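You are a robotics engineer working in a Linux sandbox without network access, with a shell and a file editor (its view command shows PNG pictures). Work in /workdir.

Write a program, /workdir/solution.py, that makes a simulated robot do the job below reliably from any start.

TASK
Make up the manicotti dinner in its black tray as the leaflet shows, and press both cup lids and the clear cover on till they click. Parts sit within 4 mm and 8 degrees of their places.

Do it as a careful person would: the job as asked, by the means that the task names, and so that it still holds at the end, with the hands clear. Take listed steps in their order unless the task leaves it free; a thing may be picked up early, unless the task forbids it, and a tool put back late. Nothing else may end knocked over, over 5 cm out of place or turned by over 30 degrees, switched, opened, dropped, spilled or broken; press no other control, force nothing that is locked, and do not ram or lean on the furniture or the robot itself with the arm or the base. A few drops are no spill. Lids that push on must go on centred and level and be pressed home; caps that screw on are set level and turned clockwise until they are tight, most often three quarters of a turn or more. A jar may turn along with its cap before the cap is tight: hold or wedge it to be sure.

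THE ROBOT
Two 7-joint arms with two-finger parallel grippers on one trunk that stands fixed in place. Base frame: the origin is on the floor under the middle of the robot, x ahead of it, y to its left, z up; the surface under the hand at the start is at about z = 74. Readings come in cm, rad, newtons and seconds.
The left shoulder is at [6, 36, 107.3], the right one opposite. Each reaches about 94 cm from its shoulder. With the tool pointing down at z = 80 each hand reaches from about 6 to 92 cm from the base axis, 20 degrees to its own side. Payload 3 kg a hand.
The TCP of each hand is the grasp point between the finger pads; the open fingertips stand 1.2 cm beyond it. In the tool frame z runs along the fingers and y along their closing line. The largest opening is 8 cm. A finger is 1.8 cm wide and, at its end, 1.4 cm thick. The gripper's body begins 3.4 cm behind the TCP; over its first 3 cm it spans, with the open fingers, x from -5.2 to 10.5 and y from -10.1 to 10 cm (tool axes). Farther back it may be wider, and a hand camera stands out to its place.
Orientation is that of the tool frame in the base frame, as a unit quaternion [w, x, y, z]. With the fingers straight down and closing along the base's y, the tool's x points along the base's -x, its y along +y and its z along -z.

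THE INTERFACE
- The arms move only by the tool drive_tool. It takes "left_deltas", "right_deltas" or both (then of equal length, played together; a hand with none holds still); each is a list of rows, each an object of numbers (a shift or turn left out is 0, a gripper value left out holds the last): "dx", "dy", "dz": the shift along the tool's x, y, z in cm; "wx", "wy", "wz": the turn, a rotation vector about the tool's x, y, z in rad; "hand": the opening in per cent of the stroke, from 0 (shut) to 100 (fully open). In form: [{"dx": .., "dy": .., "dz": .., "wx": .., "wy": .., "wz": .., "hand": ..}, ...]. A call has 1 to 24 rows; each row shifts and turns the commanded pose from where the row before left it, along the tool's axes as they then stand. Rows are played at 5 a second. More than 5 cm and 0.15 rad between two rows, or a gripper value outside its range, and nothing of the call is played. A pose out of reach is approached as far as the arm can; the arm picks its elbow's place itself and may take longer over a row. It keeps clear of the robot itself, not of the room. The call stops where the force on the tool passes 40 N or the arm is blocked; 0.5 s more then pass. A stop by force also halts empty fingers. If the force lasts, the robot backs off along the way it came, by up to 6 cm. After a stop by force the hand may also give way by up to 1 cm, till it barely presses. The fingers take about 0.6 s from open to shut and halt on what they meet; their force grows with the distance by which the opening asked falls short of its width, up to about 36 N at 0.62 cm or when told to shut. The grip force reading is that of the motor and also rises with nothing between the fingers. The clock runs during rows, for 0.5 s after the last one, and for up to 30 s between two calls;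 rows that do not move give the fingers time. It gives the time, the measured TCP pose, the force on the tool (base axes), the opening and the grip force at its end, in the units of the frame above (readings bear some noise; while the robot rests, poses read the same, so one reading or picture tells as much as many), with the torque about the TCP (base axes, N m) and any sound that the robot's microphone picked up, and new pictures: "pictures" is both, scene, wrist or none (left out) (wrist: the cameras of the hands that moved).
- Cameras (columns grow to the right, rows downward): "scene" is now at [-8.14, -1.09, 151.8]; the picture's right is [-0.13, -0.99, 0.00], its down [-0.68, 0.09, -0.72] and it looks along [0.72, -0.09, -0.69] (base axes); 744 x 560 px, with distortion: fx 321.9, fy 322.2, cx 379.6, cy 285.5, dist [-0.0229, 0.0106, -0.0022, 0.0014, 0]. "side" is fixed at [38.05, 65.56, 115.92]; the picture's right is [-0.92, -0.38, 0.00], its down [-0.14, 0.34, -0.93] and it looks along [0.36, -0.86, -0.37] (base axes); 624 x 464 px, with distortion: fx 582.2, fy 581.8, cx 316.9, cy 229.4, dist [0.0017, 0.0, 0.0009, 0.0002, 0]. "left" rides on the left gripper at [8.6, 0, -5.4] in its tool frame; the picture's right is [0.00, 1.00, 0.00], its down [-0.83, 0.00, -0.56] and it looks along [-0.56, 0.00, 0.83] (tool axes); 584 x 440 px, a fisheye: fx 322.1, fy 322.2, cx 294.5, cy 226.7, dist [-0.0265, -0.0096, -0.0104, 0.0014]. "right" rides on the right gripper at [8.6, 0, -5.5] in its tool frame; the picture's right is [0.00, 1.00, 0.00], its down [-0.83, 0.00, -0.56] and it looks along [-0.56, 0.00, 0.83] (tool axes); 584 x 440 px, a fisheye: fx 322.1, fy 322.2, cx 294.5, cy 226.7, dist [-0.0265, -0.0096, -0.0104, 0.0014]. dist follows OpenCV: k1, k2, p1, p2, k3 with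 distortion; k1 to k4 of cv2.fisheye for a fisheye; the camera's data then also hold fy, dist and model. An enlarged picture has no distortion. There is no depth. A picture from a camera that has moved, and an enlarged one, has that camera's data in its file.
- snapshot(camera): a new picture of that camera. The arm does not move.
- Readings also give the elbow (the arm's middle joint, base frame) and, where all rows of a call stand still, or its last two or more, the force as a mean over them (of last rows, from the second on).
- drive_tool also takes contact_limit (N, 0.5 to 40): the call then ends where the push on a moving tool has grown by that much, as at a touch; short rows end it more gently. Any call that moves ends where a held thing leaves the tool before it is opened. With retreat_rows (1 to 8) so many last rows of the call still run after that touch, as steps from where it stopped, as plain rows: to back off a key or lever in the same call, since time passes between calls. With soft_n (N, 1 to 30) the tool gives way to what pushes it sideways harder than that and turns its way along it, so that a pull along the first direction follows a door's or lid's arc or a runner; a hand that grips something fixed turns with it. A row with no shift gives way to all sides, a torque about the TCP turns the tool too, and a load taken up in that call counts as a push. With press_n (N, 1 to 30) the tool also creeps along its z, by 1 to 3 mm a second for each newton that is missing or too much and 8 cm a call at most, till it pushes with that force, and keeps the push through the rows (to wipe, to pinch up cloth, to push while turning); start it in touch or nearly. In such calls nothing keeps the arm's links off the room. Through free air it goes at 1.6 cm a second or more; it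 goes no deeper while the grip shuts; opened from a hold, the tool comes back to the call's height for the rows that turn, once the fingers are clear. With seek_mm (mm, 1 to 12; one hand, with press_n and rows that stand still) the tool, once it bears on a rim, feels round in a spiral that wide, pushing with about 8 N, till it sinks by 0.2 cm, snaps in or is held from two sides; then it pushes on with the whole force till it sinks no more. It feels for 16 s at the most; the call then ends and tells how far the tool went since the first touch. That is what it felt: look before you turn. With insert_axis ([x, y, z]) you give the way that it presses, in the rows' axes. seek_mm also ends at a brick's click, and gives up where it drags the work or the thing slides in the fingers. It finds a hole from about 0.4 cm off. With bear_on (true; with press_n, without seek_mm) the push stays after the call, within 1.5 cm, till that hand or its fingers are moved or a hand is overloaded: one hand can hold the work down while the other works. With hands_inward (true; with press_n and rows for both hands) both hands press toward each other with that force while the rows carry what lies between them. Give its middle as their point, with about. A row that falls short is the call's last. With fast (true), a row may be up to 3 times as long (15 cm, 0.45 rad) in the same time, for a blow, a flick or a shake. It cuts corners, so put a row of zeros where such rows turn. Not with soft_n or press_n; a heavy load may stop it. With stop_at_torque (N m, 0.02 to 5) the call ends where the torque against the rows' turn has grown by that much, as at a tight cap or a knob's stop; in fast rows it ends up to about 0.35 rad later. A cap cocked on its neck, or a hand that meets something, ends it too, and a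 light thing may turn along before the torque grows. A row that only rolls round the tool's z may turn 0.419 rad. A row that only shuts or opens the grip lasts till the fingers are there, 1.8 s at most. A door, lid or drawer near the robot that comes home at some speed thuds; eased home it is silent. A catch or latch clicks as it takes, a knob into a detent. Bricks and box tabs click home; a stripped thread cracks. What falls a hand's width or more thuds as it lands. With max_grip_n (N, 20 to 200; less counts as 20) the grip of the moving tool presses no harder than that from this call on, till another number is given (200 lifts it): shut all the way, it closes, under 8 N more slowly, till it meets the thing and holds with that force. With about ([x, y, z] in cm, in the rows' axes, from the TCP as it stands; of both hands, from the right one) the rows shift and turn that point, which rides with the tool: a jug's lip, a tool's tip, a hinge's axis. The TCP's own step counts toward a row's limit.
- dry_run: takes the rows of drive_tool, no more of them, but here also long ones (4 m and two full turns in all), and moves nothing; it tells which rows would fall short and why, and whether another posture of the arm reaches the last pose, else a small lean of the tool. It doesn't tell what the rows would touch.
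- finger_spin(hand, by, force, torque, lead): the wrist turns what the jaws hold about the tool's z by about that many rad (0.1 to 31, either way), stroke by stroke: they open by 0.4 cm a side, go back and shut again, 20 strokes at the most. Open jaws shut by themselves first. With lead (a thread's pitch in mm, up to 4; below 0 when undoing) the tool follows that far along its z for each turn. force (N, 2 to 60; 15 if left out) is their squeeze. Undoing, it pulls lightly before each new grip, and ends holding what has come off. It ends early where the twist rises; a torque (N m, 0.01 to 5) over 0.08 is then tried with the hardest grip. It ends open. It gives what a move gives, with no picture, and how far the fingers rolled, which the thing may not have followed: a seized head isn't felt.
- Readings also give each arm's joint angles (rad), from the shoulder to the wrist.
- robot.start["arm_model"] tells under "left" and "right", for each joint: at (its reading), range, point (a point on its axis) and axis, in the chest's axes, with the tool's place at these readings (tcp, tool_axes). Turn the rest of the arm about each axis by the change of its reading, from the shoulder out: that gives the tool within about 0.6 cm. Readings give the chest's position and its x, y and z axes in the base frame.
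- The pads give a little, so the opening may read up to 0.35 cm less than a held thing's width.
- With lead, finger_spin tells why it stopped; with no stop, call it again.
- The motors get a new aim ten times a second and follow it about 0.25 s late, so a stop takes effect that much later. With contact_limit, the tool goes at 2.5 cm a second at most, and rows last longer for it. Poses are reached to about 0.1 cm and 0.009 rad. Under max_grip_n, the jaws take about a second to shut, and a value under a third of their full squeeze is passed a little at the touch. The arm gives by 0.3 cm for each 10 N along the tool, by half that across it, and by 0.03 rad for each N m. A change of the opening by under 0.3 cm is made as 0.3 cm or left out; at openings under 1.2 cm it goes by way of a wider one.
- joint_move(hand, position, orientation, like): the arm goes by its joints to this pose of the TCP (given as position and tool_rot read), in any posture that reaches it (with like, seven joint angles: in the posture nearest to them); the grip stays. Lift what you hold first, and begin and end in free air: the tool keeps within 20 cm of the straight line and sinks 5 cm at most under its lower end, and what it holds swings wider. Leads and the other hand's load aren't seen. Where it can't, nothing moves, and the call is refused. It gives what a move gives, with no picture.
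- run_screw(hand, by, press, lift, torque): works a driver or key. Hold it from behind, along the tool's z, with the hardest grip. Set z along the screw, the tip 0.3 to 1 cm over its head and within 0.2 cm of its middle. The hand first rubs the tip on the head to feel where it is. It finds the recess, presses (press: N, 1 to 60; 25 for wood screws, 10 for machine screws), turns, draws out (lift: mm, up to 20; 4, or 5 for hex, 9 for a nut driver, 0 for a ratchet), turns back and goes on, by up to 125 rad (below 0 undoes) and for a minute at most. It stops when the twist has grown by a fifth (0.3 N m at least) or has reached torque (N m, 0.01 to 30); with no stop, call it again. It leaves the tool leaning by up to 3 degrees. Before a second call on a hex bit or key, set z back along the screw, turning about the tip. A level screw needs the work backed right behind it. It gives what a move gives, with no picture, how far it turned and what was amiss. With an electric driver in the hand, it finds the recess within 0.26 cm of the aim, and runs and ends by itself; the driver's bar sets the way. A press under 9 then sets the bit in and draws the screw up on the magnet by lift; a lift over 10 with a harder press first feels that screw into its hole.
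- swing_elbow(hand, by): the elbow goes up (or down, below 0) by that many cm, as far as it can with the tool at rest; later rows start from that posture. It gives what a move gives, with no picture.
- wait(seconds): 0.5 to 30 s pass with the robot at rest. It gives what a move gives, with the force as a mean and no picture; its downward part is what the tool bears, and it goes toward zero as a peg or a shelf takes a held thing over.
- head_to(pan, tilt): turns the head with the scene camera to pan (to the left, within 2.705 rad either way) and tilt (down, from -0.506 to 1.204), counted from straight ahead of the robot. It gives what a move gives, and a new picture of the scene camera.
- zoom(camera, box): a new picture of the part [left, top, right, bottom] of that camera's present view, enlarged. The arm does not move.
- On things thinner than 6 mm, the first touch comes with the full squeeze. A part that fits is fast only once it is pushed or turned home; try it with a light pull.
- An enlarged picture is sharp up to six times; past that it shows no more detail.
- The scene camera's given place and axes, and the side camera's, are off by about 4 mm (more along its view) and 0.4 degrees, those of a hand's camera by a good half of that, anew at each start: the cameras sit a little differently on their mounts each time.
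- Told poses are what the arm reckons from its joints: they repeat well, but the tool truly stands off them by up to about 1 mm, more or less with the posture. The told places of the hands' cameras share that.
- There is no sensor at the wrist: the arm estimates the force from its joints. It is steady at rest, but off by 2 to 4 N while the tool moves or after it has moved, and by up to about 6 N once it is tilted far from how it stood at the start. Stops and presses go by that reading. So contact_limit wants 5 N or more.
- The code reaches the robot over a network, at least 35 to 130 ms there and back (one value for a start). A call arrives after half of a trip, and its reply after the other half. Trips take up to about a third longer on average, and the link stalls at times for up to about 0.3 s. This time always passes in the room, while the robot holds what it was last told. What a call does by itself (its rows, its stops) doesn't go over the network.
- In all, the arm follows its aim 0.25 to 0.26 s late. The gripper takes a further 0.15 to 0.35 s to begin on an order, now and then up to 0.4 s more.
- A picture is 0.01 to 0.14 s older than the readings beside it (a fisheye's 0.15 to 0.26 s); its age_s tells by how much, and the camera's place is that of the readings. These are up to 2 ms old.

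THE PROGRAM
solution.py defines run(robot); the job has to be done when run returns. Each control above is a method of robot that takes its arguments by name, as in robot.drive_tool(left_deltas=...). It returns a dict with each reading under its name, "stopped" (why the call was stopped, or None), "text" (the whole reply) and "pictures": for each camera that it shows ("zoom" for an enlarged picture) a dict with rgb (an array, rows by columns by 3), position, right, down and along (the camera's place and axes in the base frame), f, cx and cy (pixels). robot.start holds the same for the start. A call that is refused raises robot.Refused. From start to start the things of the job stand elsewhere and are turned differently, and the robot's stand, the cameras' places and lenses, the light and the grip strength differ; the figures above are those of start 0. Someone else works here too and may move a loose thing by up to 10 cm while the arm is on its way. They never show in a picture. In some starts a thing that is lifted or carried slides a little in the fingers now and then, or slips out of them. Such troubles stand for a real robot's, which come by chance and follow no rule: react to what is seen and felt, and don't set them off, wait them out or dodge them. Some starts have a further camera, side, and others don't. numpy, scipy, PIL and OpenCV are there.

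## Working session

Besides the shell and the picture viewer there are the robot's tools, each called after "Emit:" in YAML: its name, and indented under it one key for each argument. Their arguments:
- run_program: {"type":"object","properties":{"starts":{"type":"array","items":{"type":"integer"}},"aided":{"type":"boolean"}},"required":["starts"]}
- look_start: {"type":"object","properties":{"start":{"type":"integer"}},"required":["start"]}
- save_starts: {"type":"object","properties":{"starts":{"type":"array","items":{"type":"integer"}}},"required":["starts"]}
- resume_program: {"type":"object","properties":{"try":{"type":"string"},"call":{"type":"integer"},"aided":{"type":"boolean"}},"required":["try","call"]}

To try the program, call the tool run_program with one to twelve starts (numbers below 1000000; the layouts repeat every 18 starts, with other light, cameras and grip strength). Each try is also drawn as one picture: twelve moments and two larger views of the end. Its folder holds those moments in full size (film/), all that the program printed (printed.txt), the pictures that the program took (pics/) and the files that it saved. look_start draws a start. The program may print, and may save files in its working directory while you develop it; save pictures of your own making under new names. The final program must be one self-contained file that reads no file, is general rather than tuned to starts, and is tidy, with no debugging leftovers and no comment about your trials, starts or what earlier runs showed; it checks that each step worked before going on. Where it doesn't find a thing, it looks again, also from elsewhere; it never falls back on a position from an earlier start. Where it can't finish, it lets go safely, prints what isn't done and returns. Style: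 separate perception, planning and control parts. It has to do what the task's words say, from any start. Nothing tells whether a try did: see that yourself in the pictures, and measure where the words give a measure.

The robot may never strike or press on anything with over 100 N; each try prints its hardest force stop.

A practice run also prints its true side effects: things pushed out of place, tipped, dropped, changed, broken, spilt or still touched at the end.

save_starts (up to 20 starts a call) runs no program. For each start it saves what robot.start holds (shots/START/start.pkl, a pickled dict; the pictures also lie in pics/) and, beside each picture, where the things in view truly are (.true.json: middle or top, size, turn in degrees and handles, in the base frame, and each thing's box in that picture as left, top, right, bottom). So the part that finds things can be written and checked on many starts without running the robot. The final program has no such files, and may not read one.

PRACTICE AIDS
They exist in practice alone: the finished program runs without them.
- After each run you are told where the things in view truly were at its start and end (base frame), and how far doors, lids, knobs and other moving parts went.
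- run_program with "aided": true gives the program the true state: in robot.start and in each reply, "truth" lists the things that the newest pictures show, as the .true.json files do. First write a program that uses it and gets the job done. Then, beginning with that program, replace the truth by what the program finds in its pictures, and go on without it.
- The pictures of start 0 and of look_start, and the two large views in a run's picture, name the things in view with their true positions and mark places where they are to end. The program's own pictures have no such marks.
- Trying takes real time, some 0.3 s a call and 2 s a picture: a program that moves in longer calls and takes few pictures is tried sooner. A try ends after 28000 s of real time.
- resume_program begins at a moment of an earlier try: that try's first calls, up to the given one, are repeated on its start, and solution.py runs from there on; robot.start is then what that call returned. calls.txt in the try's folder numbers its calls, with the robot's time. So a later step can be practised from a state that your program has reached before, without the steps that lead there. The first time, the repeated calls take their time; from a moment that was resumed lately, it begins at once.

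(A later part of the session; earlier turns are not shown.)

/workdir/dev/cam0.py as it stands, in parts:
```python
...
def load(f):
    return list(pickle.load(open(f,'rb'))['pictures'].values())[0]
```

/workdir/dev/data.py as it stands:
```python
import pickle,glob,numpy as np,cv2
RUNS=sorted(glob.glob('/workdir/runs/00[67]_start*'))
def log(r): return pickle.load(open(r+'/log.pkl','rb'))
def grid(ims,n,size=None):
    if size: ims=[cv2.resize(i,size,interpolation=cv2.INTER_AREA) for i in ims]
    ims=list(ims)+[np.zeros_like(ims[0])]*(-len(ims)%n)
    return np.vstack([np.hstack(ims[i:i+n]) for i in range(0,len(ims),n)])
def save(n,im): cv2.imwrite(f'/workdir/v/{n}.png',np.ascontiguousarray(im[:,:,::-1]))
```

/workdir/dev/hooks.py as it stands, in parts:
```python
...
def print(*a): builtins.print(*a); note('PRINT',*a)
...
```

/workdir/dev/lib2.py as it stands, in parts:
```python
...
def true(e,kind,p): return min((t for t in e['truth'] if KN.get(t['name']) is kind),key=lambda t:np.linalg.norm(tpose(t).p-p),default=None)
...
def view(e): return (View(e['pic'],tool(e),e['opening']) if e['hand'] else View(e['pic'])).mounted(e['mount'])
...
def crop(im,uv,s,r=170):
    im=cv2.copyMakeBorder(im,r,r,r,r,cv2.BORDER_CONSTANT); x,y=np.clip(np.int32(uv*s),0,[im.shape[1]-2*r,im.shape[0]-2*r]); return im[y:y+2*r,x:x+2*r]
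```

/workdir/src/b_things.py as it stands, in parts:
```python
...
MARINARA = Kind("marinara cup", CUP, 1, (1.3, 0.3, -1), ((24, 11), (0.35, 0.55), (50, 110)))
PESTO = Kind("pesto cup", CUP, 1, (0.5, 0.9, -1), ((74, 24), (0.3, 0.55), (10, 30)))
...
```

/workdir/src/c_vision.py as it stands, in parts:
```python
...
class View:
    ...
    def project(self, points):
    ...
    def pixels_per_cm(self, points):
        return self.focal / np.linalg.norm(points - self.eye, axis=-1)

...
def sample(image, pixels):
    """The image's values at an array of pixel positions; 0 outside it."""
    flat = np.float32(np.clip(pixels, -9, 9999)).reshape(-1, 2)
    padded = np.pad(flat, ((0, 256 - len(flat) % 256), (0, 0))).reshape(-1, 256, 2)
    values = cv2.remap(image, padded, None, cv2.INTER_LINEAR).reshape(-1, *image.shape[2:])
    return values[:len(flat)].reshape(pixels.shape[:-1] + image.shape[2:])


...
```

Emit:
run_program:
  starts: [35,36,39,22,23,28]
  aided: true

```text
start 35: the program ran to its end; ended at 969 s after 618 calls; force stops 0; side effects: none; picture: runs/022_start35/film.png
truly, at the start (base frame, cm): frozen cheese manicotti middle [82.0, 28.7, 76.6], turned -69.0 degrees; frozen spinach manicotti middle [85.2, 18.8, 76.6], turned -76.0 degrees; frozen cheese manicotti middle [83.6, 23.8, 76.6], turned -70.0 degrees; frozen spinach manicotti middle [86.9, 13.9, 76.6], turned -74.0 degrees; frozen meatball middle [71.6, 24.2, 76.9], turned -72.0 degrees; frozen meatball middle [74.3, 18.0, 76.9], turned -22.0 degrees; frozen meatball middle [75.8, 11.3, 76.9], turned 28.0 degrees; marinara portion cup middle [64.3, 19.7, 77.0], turned -72.0 degrees; pesto portion cup middle [67.3, 10.6, 77.0], turned -72.0 degrees; portion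 cup lid middle [61.9, -17.6, 74.5], turned -125.0 degrees; portion cup lid middle [60.7, -28.5, 74.5], turned -106.0 degrees; dome cover middle [77.8, -46.0, 76.6], turned -1.0 degrees; prep board middle [77.0, 18.9, 74.6], turned -72.0 degrees; dinner tray middle [77.6, -14.0, 75.3], turned -90.0 degrees
truly, at the end (base frame, cm): frozen cheese manicotti middle [80.3, -12.7, 75.8], turned 90.0 degrees; frozen spinach manicotti middle [80.4, -8.2, 75.8], turned -90.0 degrees; frozen cheese manicotti middle [80.2, -3.5, 75.8], turned -90.0 degrees; frozen spinach manicotti middle [80.2, -17.4, 75.8], turned -90.0 degrees; frozen meatball middle [72.3, -4.4, 76.1], turned -87.0 degrees; frozen meatball middle [72.3, -10.5, 76.1], turned -37.0 degrees; frozen meatball middle [72.3, -16.6, 76.1], turned 29.0 degrees; marinara portion cup middle [81.8, -23.2, 76.2], turned -87.0 degrees; pesto portion cup middle [74.3, -23.7, 77.0], turned -71.0 degrees; portion cup lid middle [81.8, -23.2, 77.9], turned -125.0 degrees; portion cup lid middle [73.6, -26.3, 78.1], turned 127.0 degrees; dome cover middle [77.8, -46.0, 76.6], turned -1.0 degrees
cheese manicotti for the slot 3: the part slipped out of the fingers; looking again
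cup lid for the top of the pesto cup: the part slipped out of the fingers; looking again
cup lid for the top of the pesto cup: the fingers missed the part; looking again
cup lid for the top of the pesto cup: none is in sight; looking again
cup lid for the top of the pesto cup: none is in sight; looking again
cup lid for the top of the pesto cup: none is in sight; looking again
cup lid for the top of the pesto cup: none is in sight; looking again
cup lid for the top of the pesto cup: none is in sight; looking again
cup lid for the top of the pesto cup: none is in sight; looking again
cup lid for the top of the pesto cup: none is in sight; looking again
cup lid for the top of the pesto cup: none is in sight; looking again
cup lid for the top of the pesto cup: none is in sight; looking again
cup lid for the top of the pesto cup: none is in sight; looking again
cup lid for the top of the pesto cup: none is in sight; looking again
Giving up: no cup lid could be set in the top of the pesto cup.
Not done: cup lid (top of the pesto cup), clear cover (tray's rim)

start 36: the program ran to its end; ended at 931 s after 562 calls; force stops 0; side effects: none; picture: runs/022_start36/film.png
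truly, at the start (base frame, cm): frozen cheese manicotti middle [80.3, 22.9, 76.6], turned -89.0 degrees; frozen spinach manicotti middle [79.9, 12.5, 76.6], turned -96.0 degrees; frozen cheese manicotti middle [80.1, 17.7, 76.6], turned -90.0 degrees; frozen spinach manicotti middle [79.7, 7.3, 76.6], turned -94.0 degrees; frozen meatball middle [69.0, 22.3, 76.9], turned -92.0 degrees; frozen meatball middle [69.3, 15.5, 76.9], turned -42.0 degrees; frozen meatball middle [68.5, 8.7, 76.9], turned 8.0 degrees; marinara portion cup middle [60.6, 20.6, 77.0], turned -92.0 degrees; pesto portion cup middle [60.2, 11.0, 77.0], turned -92.0 degrees; portion cup lid middle [62.2, -15.4, 74.5], turned -86.0 degrees; portion cup lid middle [63.3, -24.5, 74.5], turned -93.0 degrees; dome cover middle [71.5, -44.1, 76.6], turned 6.0 degrees; dinner tray middle [77.6, -14.0, 75.3], turned -90.0 degrees; prep board middle [72.2, 15.4, 74.6], turned -92.0 degrees
truly, at the end (base frame, cm): frozen cheese manicotti middle [80.1, -12.9, 75.8], turned -90.0 degrees; frozen spinach manicotti middle [80.3, -8.4, 75.8], turned -90.0 degrees; frozen cheese manicotti middle [80.3, -3.7, 75.8], turned -90.0 degrees; frozen spinach manicotti middle [80.2, -17.5, 75.8], turned -90.0 degrees; frozen meatball middle [72.3, -4.5, 76.1], turned -107.0 degrees; frozen meatball middle [72.2, -10.6, 76.1], turned -57.0 degrees; frozen meatball middle [72.2, -16.7, 76.1], turned 22.0 degrees; marinara portion cup middle [60.6, 20.6, 77.0], turned -92.0 degrees; pesto portion cup middle [64.4, 0.2, 76.3], turned -159.0 degrees; portion cup lid middle [62.2, -15.4, 74.5], turned -86.0 degrees; portion cup lid middle [63.3, -24.5, 74.5], turned -93.0 degrees; dome cover middle [71.5, -44.1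, 76.6], turned 6.0 degrees
cheese manicotti for the slot 3: the part slipped out of the fingers; looking again
spinach manicotti for the slot 2: the fingers missed the part; looking again
pesto cup for the front cup pocket: the part slipped out of the fingers; looking again
pesto cup for the front cup pocket: none is in sight; looking again
pesto cup for the front cup pocket: none is in sight; looking again
pesto cup for the front cup pocket: none is in sight; looking again
pesto cup for the front cup pocket: none is in sight; looking again
pesto cup for the front cup pocket: none is in sight; looking again
pesto cup for the front cup pocket: none is in sight; looking again
pesto cup for the front cup pocket: none is in sight; looking again
pesto cup for the front cup pocket: none is in sight; looking again
pesto cup for the front cup pocket: none is in sight; looking again
pesto cup for the front cup pocket: none is in sight; looking again
pesto cup for the front cup pocket: none is in sight; looking again
pesto cup for the front cup pocket: none is in sight; looking again
pesto cup for the front cup pocket: none is in sight; looking again
Giving up: no pesto cup could be set in the front cup pocket.
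Not done: pesto cup (front cup pocket), marinara cup (back cup pocket), cup lid (top of the marinara cup), cup lid (top of the pesto cup), clear cover (tray's rim)

start 39: the program ran to its end; ended at 547 s after 331 calls; force stops 0; side effects: none; picture: runs/022_start39/film.png
truly, at the start (base frame, cm): frozen cheese manicotti middle [83.4, 22.2, 76.6], turned -99.0 degrees; frozen spinach manicotti middle [81.3, 12.0, 76.6], turned -106.0 degrees; frozen cheese manicotti middle [82.4, 17.1, 76.6], turned -100.0 degrees; frozen spinach manicotti middle [80.3, 6.9, 76.6], turned -104.0 degrees; frozen meatball middle [72.2, 23.5, 76.9], turned -102.0 degrees; frozen meatball middle [71.4, 16.7, 76.9], turned -52.0 degrees; frozen meatball middle [69.4, 10.1, 76.9], turned -2.0 degrees; marinara portion cup middle [63.6, 23.2, 77.0], turned -102.0 degrees; pesto portion cup middle [61.7, 13.8, 77.0], turned -102.0 degrees; portion cup lid middle [60.6, -10.1, 74.5], turned -86.0 degrees; portion cup lid middle [61.9, -24.0, 74.5], turned -78.0 degrees; dome cover middle [71.1, -43.7, 76.6], turned -8.0 degrees; prep board middle [74.2, 16.1, 74.6], turned -102.0 degrees; dinner tray middle [77.6, -14.0, 75.3], turned -90.0 degrees
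truly, at the end (base frame, cm): frozen cheese manicotti middle [80.0, -3.8, 75.8], turned -90.0 degrees; frozen spinach manicotti middle [80.3, -8.4, 75.8], turned -89.0 degrees; frozen cheese manicotti middle [80.1, -12.9, 75.8], turned -90.0 degrees; frozen spinach manicotti middle [80.1, -17.5, 75.8], turned -90.0 degrees; frozen meatball middle [72.2, -4.6, 76.1], turned -117.0 degrees; frozen meatball middle [72.2, -10.7, 76.1], turned -66.0 degrees; frozen meatball middle [72.2, -16.8, 76.1], turned 14.0 degrees; marinara portion cup middle [69.9, 3.3, 76.6], turned -121.0 degrees; pesto portion cup middle [73.6, -23.5, 76.2], turned -81.0 degrees; portion cup lid middle [60.6, -10.1, 74.5], turned -86.0 degrees; portion cup lid middle [61.9, -24.0, 74.5], turned -78.0 degrees; dome cover middle [71.1, -43.7, 76.6], turned -8.0 degrees; prep board middle [74.2, 16.1, 74.6], turned -102.0 degrees; dinner tray middle [77.6, -14.1, 75.3], turned -90.0 degrees; manicotti dinner leaflet middle [104.9, -22.7, 87.3], turned -89.0 degrees
spinach manicotti for the slot 2: the part slipped out of the fingers; looking again
pesto cup for the front cup pocket: the part slipped out of the fingers; looking again
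marinara cup for the back cup pocket: the part slipped out of the fingers; looking again
marinara cup for the back cup pocket: it isn't where it was; looking again
^^^^^^^^^^^^^^^^^^^^^^^
    output = tuple(x.copy() for x in output)
    output = tuple(x.copy() for x in output)
                   ~~~~~~^^
numpy._core._exceptions._ArrayMemoryError: Unable to allocate 6.00 GiB for an array with shape (28369, 28369, 1) and data type float64

start 22: the program ran to its end; ended at 826 s after 514 calls; force stops 0; side effects: none; picture: runs/022_start22/film.png
truly, at the start (base frame, cm): frozen cheese manicotti middle [80.1, 26.9, 76.6], turned -89.0 degrees; frozen spinach manicotti middle [79.8, 16.5, 76.6], turned -96.0 degrees; frozen cheese manicotti middle [80.0, 21.7, 76.6], turned -90.0 degrees; frozen spinach manicotti middle [79.6, 11.3, 76.6], turned -94.0 degrees; frozen meatball middle [68.8, 26.2, 76.9], turned -92.0 degrees; frozen meatball middle [69.2, 19.4, 76.9], turned -42.0 degrees; frozen meatball middle [68.4, 12.7, 76.9], turned 8.0 degrees; marinara portion cup middle [60.4, 24.5, 77.0], turned -92.0 degrees; pesto portion cup middle [60.1, 14.9, 77.0], turned -92.0 degrees; portion cup lid middle [63.2, -8.7, 74.5], turned -89.0 degrees; portion cup lid middle [62.0, -26.3, 74.5], turned -123.0 degrees; dome cover middle [74.9, -48.6, 76.6], turned -20.0 degrees; prep board middle [72.1, 19.3, 74.6], turned -92.0 degrees; dinner tray middle [77.6, -14.0, 75.3], turned -90.0 degrees
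truly, at the end (base frame, cm): frozen cheese manicotti middle [80.3, -3.7, 75.8], turned -90.0 degrees; frozen spinach manicotti middle [80.3, -8.4, 75.8], turned -90.0 degrees; frozen cheese manicotti middle [80.2, -12.7, 75.8], turned -90.0 degrees; frozen spinach manicotti middle [80.4, -17.4, 75.8], turned -90.0 degrees; frozen meatball middle [72.3, -4.4, 76.2], turned -107.0 degrees; frozen meatball middle [72.3, -10.5, 76.1], turned -57.0 degrees; frozen meatball middle [72.3, -16.6, 76.1], turned 8.0 degrees; marinara portion cup middle [81.8, -23.4, 76.2], turned -80.0 degrees; pesto portion cup middle [73.7, -23.3, 76.2], turned -75.0 degrees; portion cup lid middle [73.7, -23.3, 77.9], turned -104.0 degrees; portion cup lid middle [81.8, -23.4, 77.9], turned -34.0 degrees; dome cover middle [77.7, -13.9, 78.6], turned -90.0 degrees
spinach manicotti for the slot 4: the part slipped out of the fingers; looking again
spinach manicotti for the slot 4: the part slipped out of the fingers; looking again
cheese manicotti for the slot 3: the part slipped out of the fingers; looking again
pesto cup for the front cup pocket: the part slipped out of the fingers; looking again
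marinara cup for the back cup pocket: the part slipped out of the fingers; looking again
cup lid for the top of the marinara cup: the part slipped out of the fingers; looking again
cup lid for the top of the marinara cup: the part slipped out of the fingers; looking again
clear cover for the tray's rim: the part slipped out of the fingers; looking again
The dinner is made up; lids and cover clicked home.

start 23: the program ran to its end; ended at 956 s after 578 calls; force stops 0; side effects: none; picture: runs/022_start23/film.png
truly, at the start (base frame, cm): frozen cheese manicotti middle [84.8, 27.8, 76.6], turned -79.0 degrees; frozen spinach manicotti middle [86.2, 17.6, 76.6], turned -86.0 degrees; frozen cheese manicotti middle [85.5, 22.7, 76.6], turned -80.0 degrees; frozen spinach manicotti middle [87.0, 12.4, 76.6], turned -84.0 degrees; frozen meatball middle [73.7, 25.2, 76.9], turned -82.0 degrees; frozen meatball middle [75.3, 18.6, 76.9], turned -32.0 degrees; frozen meatball middle [75.7, 11.8, 76.9], turned 18.0 degrees; marinara portion cup middle [65.8, 22.1, 77.0], turned -82.0 degrees; pesto portion cup middle [67.2, 12.6, 77.0], turned -82.0 degrees; portion cup lid middle [59.5, -7.6, 74.5], turned -93.0 degrees; portion cup lid middle [61.6, -27.2, 74.5], turned -119.0 degrees; dome cover middle [77.4, -46.1, 76.6], turned 3.0 degrees; dinner tray middle [77.6, -14.0, 75.3], turned -90.0 degrees; prep board middle [78.2, 19.0, 74.6], turned -82.0 degrees
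truly, at the end (base frame, cm): frozen cheese manicotti middle [80.3, -13.0, 75.8], turned -89.0 degrees; frozen spinach manicotti middle [80.2, -8.4, 75.8], turned -90.0 degrees; frozen cheese manicotti middle [80.2, -3.7, 75.8], turned -90.0 degrees; frozen spinach manicotti middle [80.2, -17.5, 75.8], turned -90.0 degrees; frozen meatball middle [72.3, -4.6, 76.1], turned -97.0 degrees; frozen meatball middle [72.3, -10.7, 76.1], turned -47.0 degrees; frozen meatball middle [72.3, -16.8, 76.1], turned 30.0 degrees; marinara portion cup middle [65.8, 22.1, 77.0], turned -82.0 degrees; pesto portion cup middle [70.2, 4.2, 76.3], turned -4.0 degrees; portion cup lid middle [59.5, -7.6, 74.5], turned -93.0 degrees; portion cup lid middle [61.6, -27.2, 74.5], turned -119.0 degrees; dome cover middle [77.4, -46.1, 76.6], turned 3.0 degrees
cheese manicotti for the slot 1: the part slipped out of the fingers; looking again
meatball for the round pocket 3: the part slipped out of the fingers; looking again
pesto cup for the front cup pocket: the part slipped out of the fingers; looking again
pesto cup for the front cup pocket: none is in sight; looking again
pesto cup for the front cup pocket: none is in sight; looking again
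pesto cup for the front cup pocket: none is in sight; looking again
pesto cup for the front cup pocket: none is in sight; looking again
pesto cup for the front cup pocket: none is in sight; looking again
pesto cup for the front cup pocket: none is in sight; looking again
pesto cup for the front cup pocket: none is in sight; looking again
pesto cup for the front cup pocket: none is in sight; looking again
pesto cup for the front cup pocket: none is in sight; looking again
pesto cup for the front cup pocket: none is in sight; looking again
pesto cup for the front cup pocket: none is in sight; looking again
pesto cup for the front cup pocket: none is in sight; looking again
pesto cup for the front cup pocket: none is in sight; looking again
Giving up: no pesto cup could be set in the front cup pocket.
Not done: pesto cup (front cup pocket), marinara cup (back cup pocket), cup lid (top of the marinara cup), cup lid (top of the pesto cup), clear cover (tray's rim)

start 28: the program ran to its end; ended at 995 s after 620 calls; force stops 0; side effects: none; picture: runs/022_start28/film.png
truly, at the start (base frame, cm): frozen cheese manicotti middle [83.1, 22.1, 76.6], turned -87.0 degrees; frozen spinach manicotti middle [83.1, 11.7, 76.6], turned -94.0 degrees; frozen cheese manicotti middle [83.1, 16.9, 76.6], turned -88.0 degrees; frozen spinach manicotti middle [83.2, 6.5, 76.6], turned -92.0 degrees; frozen meatball middle [71.8, 21.0, 76.9], turned -90.0 degrees; frozen meatball middle [72.4, 14.2, 76.9], turned -40.0 degrees; frozen meatball middle [71.9, 7.4, 76.9], turned 10.0 degrees; marinara portion cup middle [63.5, 18.9, 77.0], turned -90.0 degrees; pesto portion cup middle [63.6, 9.3, 77.0], turned -90.0 degrees; portion cup lid middle [60.7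, -18.1, 74.5], turned -93.0 degrees; portion cup lid middle [59.8, -26.8, 74.5], turned -107.0 degrees; dome cover middle [80.9, -48.5, 76.6], turned -11.0 degrees; prep board middle [75.3, 14.2, 74.6], turned -90.0 degrees; dinner tray middle [77.6, -14.0, 75.3], turned -90.0 degrees
truly, at the end (base frame, cm): frozen cheese manicotti middle [80.2, -3.8, 75.8], turned -90.0 degrees; frozen spinach manicotti middle [80.2, -8.6, 75.8], turned -90.0 degrees; frozen cheese manicotti middle [80.2, -12.9, 75.8], turned -90.0 degrees; frozen spinach manicotti middle [80.2, -17.6, 75.8], turned -90.0 degrees; frozen meatball middle [72.3, -4.6, 76.1], turned -104.0 degrees; frozen meatball middle [72.3, -10.7, 76.1], turned -55.0 degrees; frozen meatball middle [72.3, -16.8, 76.1], turned 25.0 degrees; marinara portion cup middle [63.5, 18.9, 77.0], turned -90.0 degrees; pesto portion cup middle [74.5, -22.7, 77.3], turned -71.0 degrees; portion cup lid middle [60.7, -18.1, 74.5], turned -93.0 degrees; portion cup lid middle [59.8, -26.8, 74.5], turned -107.0 degrees; dome cover middle [80.9, -48.5, 76.6], turned -11.0 degrees
cheese manicotti for the slot 3: the part slipped out of the fingers; looking again
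spinach manicotti for the slot 2: the part slipped out of the fingers; looking again
cheese manicotti for the slot 1: the part slipped out of the fingers; looking again
pesto cup for the front cup pocket: the part slipped out of the fingers; looking again
pesto cup for the front cup pocket: it isn't where it was; looking again
pesto cup for the front cup pocket: none is in sight; looking again
pesto cup for the front cup pocket: it isn't where it was; looking again
pesto cup for the front cup pocket: none is in sight; looking again
pesto cup for the front cup pocket: none is in sight; looking again
pesto cup for the front cup pocket: it isn't where it was; looking again
pesto cup for the front cup pocket: none is in sight; looking again
pesto cup for the front cup pocket: it isn't where it was; looking again
pesto cup for the front cup pocket: it isn't where it was; looking again
pesto cup for the front cup pocket: it isn't where it was; looking again
pesto cup for the front cup pocket: it doesn't lie still; looking again
Giving up: no pesto cup could be set in the front cup pocket.
Not done: pesto cup (front cup pocket), marinara cup (back cup pocket), cup lid (top of the marinara cup), cup lid (top of the pesto cup), clear cover (tray's rim)
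```

```bash
cd /workdir && for s in 35 36 39 23 28 22; do echo == $s; grep -n "DROP\|MOVE.*cup\|gripped [45]\|checked.*\|pesto\|marinara" runs/022_start$s/out.txt | grep -A3 -B1 "DROP" | grep -i "pesto\|marinara" | grep -v "PRINT\|loose" | cut -c1-170|head -8; done; cat > /tmp/b1.py <<'EOF'
exec(open('/workdir/dev/lib2.py').read())
ims=[]
for s,kind in ((36,PESTO),(23,PESTO),(39,MARINARA),(28,PESTO),(35,PESTO)):
    L=log(f'/workdir/runs/022_start{s}')
    e=[e for e in L if e['truth'] and true(e,kind,np.zeros(3))][-1]; t=true(e,kind,np.zeros(3)); print(s,t)
    p=np.array(t['centre'])
    z=[e for e in L if e.get('region') is not None][-3:]
    h=[e for e in L if e['hand']][-8:]
    for c in (z,h):
        def off(e):
            v=view(e); u=v.project(p); return np.linalg.norm(p-v.eye)*(bool(e['hand']))+(np.linalg.norm(u-[v.picture['cx'],v.picture['cy']])/30)+(100 if sample(v.clear,u[None])[0]<0.5 else 0)
        e=min(c,key=off); v=view(e); sc=2.0*20/v.pixels_per_cm(p)/2
        ims.append(crop(cv2.resize(v.picture['rgb'],None,fx=sc,fy=sc,interpolation=cv2.INTER_CUBIC),v.project(p),sc,140))
cv2.imwrite('/tmp/b1.png',np.vstack([np.hstack(ims[0::2]),np.hstack(ims[1::2])])[...,::-1])
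EOF
OPENBLAS_NUM_THREADS=1 timeout 200 python /tmp/b1.py
```

```text
== 35
224:[394 593s] MOVE cup lid right -> top of the pesto cup cost 0.9 | [ 70.96 -24.4   78.43] yaw 16 pitch 20 room 1.08 reach 19.6 | [ 73.6  -23.4   78.99] yaw 15 pitch -16
== 36
== 39
178:[313 512s]   see close_in 73 marinara cup 11.0 True [69.73  2.85 76.31] 2 moved [ 2.25  0.02 -1.97] ERR [-0.17 -0.45 -0.29] yaw 0.0 tilt 28.8/62 BIG
== 23
== 28
== 22
227:[358 591s]   see close_in 86 marinara cup 11.0 True [63.66 17.03 77.02] 0 moved [-0.15 -0.03  0.02] ERR [-0.04  0.03  0.02] yaw 0.0 tilt 0.0/0 
252:[407 662s] MOVE cup lid right -> top of the marinara cup cost 0.0 | [ 77.77 -23.99  79.5 ] yaw 15 pitch -2 room 2.00 reach 6.9 | [ 81.75 -23.43  78.83] yaw 15 pitch 0
264:[431 696s] MOVE cup lid right -> top of the marinara cup cost 1.7 | [ 77.91 -23.16  78.23] yaw 0 pitch 19 room 0.63 reach 12.5 | [ 81.75 -23.43  78.97] yaw 90 pitch -
36 {'name': 'pesto portion cup', 'centre': [64.4, 0.2, 76.3], 'size': [5.2, 5.2, 3.6], 'yaw': -159.0, 'tilt': 81, 'foot_top_z': [72.7, 79.8]}
23 {'name': 'pesto portion cup', 'centre': [70.2, 4.2, 76.3], 'size': [5.2, 5.2, 3.6], 'yaw': -4.0, 'tilt': 82, 'foot_top_z': [72.6, 80.0]}
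39 {'name': 'marinara portion cup', 'centre': [69.9, 3.3, 76.6], 'size': [5.2, 5.2, 3.6], 'yaw': -121.0, 'tilt': 62, 'foot_top_z': [73.1, 80.1]}
28 {'name': 'pesto portion cup', 'centre': [74.5, -22.7, 77.3], 'size': [5.2, 5.2, 3.6], 'yaw': -71.0, 'tilt': 101, 'foot_top_z': [73.5, 81.0]}
35 {'name': 'pesto portion cup', 'centre': [74.3, -23.7, 77.0], 'size': [5.2, 5.2, 3.6], 'yaw': -71.0, 'tilt': 56, 'foot_top_z': [73.1, 81.0]}
```

View /tmp/b1.png

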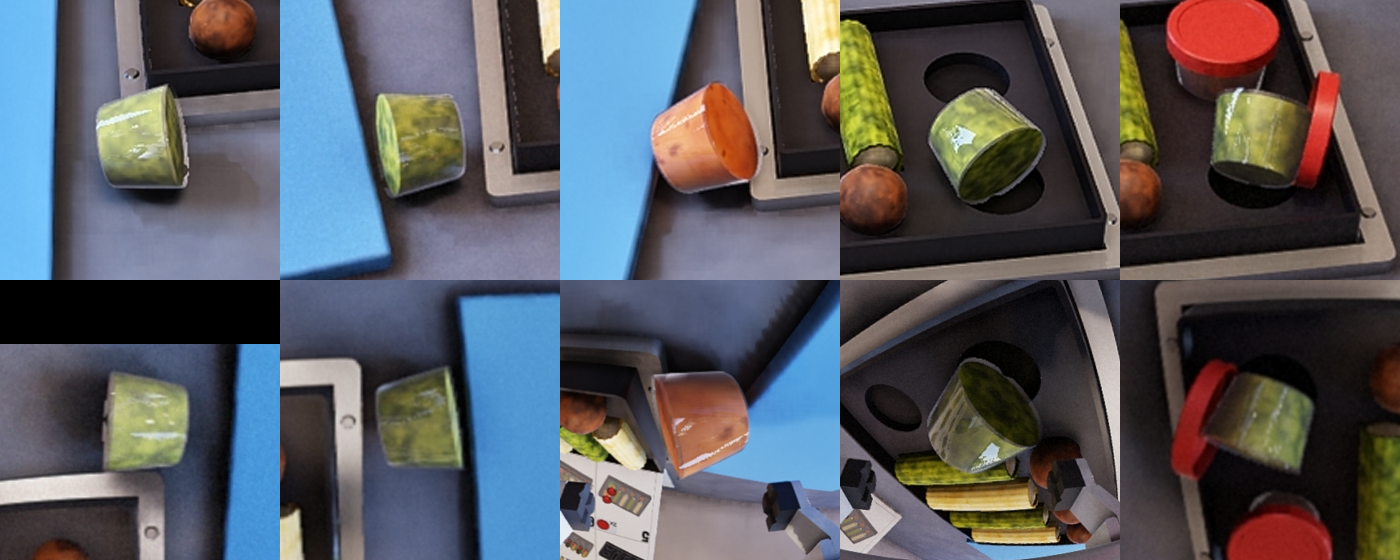

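```bash
cd /workdir && grep -l "slipped" runs/*/printed.txt | while read f; do d=$(dirname $f); if ! grep -q "_dropping" $d/solution.py; then grep -H "slipped" $f | cut -c1-130; fi; done; ls runs | wc -l; for d in runs/01[016]*; do echo -n "$(grep -c 'MOVE.* cup [lr]' $d/out.txt) "; done
```

```text
runs/009_start16/printed.txt:cheese manicotti for the slot 3: the part slipped out of the fingers; looking again
runs/009_start17/printed.txt:cheese manicotti for the slot 3: the part slipped out of the fingers; looking again
runs/009_start17/printed.txt:clear cover for the tray's rim: the part slipped out of the fingers; looking again
runs/009_start22/printed.txt:spinach manicotti for the slot 2: the part slipped out of the fingers; looking again
runs/009_start22/printed.txt:cheese manicotti for the slot 1: the part slipped out of the fingers; looking again
runs/011_start16/printed.txt:marinara cup for the back cup pocket: the part slipped out of the fingers; looking again
runs/011_start27/printed.txt:spinach manicotti for the slot 2: the part slipped out of the fingers; looking again
runs/011_start27/printed.txt:cheese manicotti for the slot 1: the part slipped out of the fingers; looking again
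runs/011_start33/printed.txt:spinach manicotti for the slot 2: the part slipped out of the fingers; looking again
runs/016_start19/printed.txt:pesto cup for the front cup pocket: the part slipped out of the fingers; looking again
runs/016_start19/printed.txt:marinara cup for the back cup pocket: the part slipped out of the fingers; looking again
runs/016_start33/printed.txt:pesto cup for the front cup pocket: the part slipped out of the fingers; looking again
72
 6 4 0 5 4 4 4 4 5 5 4 0 6 4 3 4 5 5 grep: runs/010_start18/out.txt: No such file or directory
```

```bash
cd /workdir && cp -r src /tmp/src_022 && grep -n -A14 "MOVE cup lid right -> top of the pesto" runs/022_start35/out.txt | grep -v loose | cut -c1-200 | head -40; python - <<'EOF'
import pickle
s=pickle.load(open(sorted(__import__('glob').glob('/workdir/shots/*/start.pkl'))[0],'rb'))
for j in s['arm_model']['right']['joints'] if isinstance(s['arm_model']['right'],dict) and 'joints' in s['arm_model']['right'] else s['arm_model']['right'].items(): print(j)
EOF
```

```text
214:[373 562s] MOVE cup lid right -> top of the pesto cup cost 0.0 | [ 60.79 -28.49  75.38] yaw 15 pitch -0 room 2.00 reach 24.1 | [ 73.6  -23.4   78.85] yaw 15 pitch 0 room 1.87 reach 11.5
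215-[376 568s]   felt [-0.03  0.01  0.04] 0.13 [0.2, 0.8, 1.3]
216-[377 569s]   gripped 5.66 40.8 [-0.04  0.01  0.06]
217-[377 569s] DROP at row 12
218-[378 573s] PRINT cup lid for the top of the pesto cup: the part slipped out of the fingers; looking again
221-[388 587s]   see free 82 cup lid 11.0 True [ 71.68 -24.65  77.73] 0 moved [-1.45  0.56  2.05] ERR [ 0.28  0.15 -0.07] yaw 0.0 tilt 7.5/51 
222-[391 590s]   see close_in 83 cup lid 11.0 True [ 71.47 -24.64  77.89] 2 moved [-0.22  0.01  0.16] ERR [0.07 0.16 0.09] yaw 0.0 tilt 22.1/51 
223-[394 593s]   see close_in 84 cup lid 3.0 True [ 71.63 -24.59  77.64] 5 moved [ 0.16  0.05 -0.25] ERR [ 0.23  0.21 -0.16] yaw 0.0 tilt 41.6/51 
224:[394 593s] MOVE cup lid right -> top of the pesto cup cost 0.9 | [ 70.96 -24.4   78.43] yaw 16 pitch 20 room 1.08 reach 19.6 | [ 73.6  -23.4   78.99] yaw 15 pitch -16 room 1.87 reach 5.7
225-[397 599s]   felt [ 0.03 -0.05  0.01] 0.17 [0.0, 1.0, -0.4]
226-[399 603s] PRINT cup lid for the top of the pesto cup: the fingers missed the part; looking again
229-[419 631s] PRINT cup lid for the top of the pesto cup: none is in sight; looking again
232-[437 661s] PRINT cup lid for the top of the pesto cup: none is in sight; looking again
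235-[455 689s] PRINT cup lid for the top of the pesto cup: none is in sight; looking again
238-[473 718s] PRINT cup lid for the top of the pesto cup: none is in sight; looking again
('at', [0.16127, -0.12392, 0.10001, 2.24659, 0.01414, 1.01857, 0.25307])
('range', [[-2.86234, 2.86234], [-1.72788, 1.72788], [-2.86234, 2.86234], [0.10472, 3.03687], [-2.86234, 2.86234], [-0.57596, 3.12414], [-3.64774, 2.07694]])
('point', [[6.0, -36.0, 0.0], [6.0, -36.0, 0.0], [2.14, -36.63, 31.36], [10.05, -34.51, 32.37], [45.86, -25.13, 19.25], [45.86, -25.13, 19.25], [54.38, -22.93, 8.54]])
('axis', [[0.0, 0.0, 1.0], [-0.1606, 0.987, 0.0], [-0.1221, -0.0199, 0.9923], [-0.2575, 0.9662, -0.0123], [0.8242, 0.213, -0.5247], [-0.2504, 0.9682, -0.0003], [0.0, -0.0003, -1.0]])
('slides', [False, False, False, False, False, False, False])
('tcp', [54.38, -22.93, -1.46])
('tool_axes', [[-1.0, 0.0, 0.0], [0.0, 1.0, -0.0003], [0.0, -0.0003, -1.0]])
```

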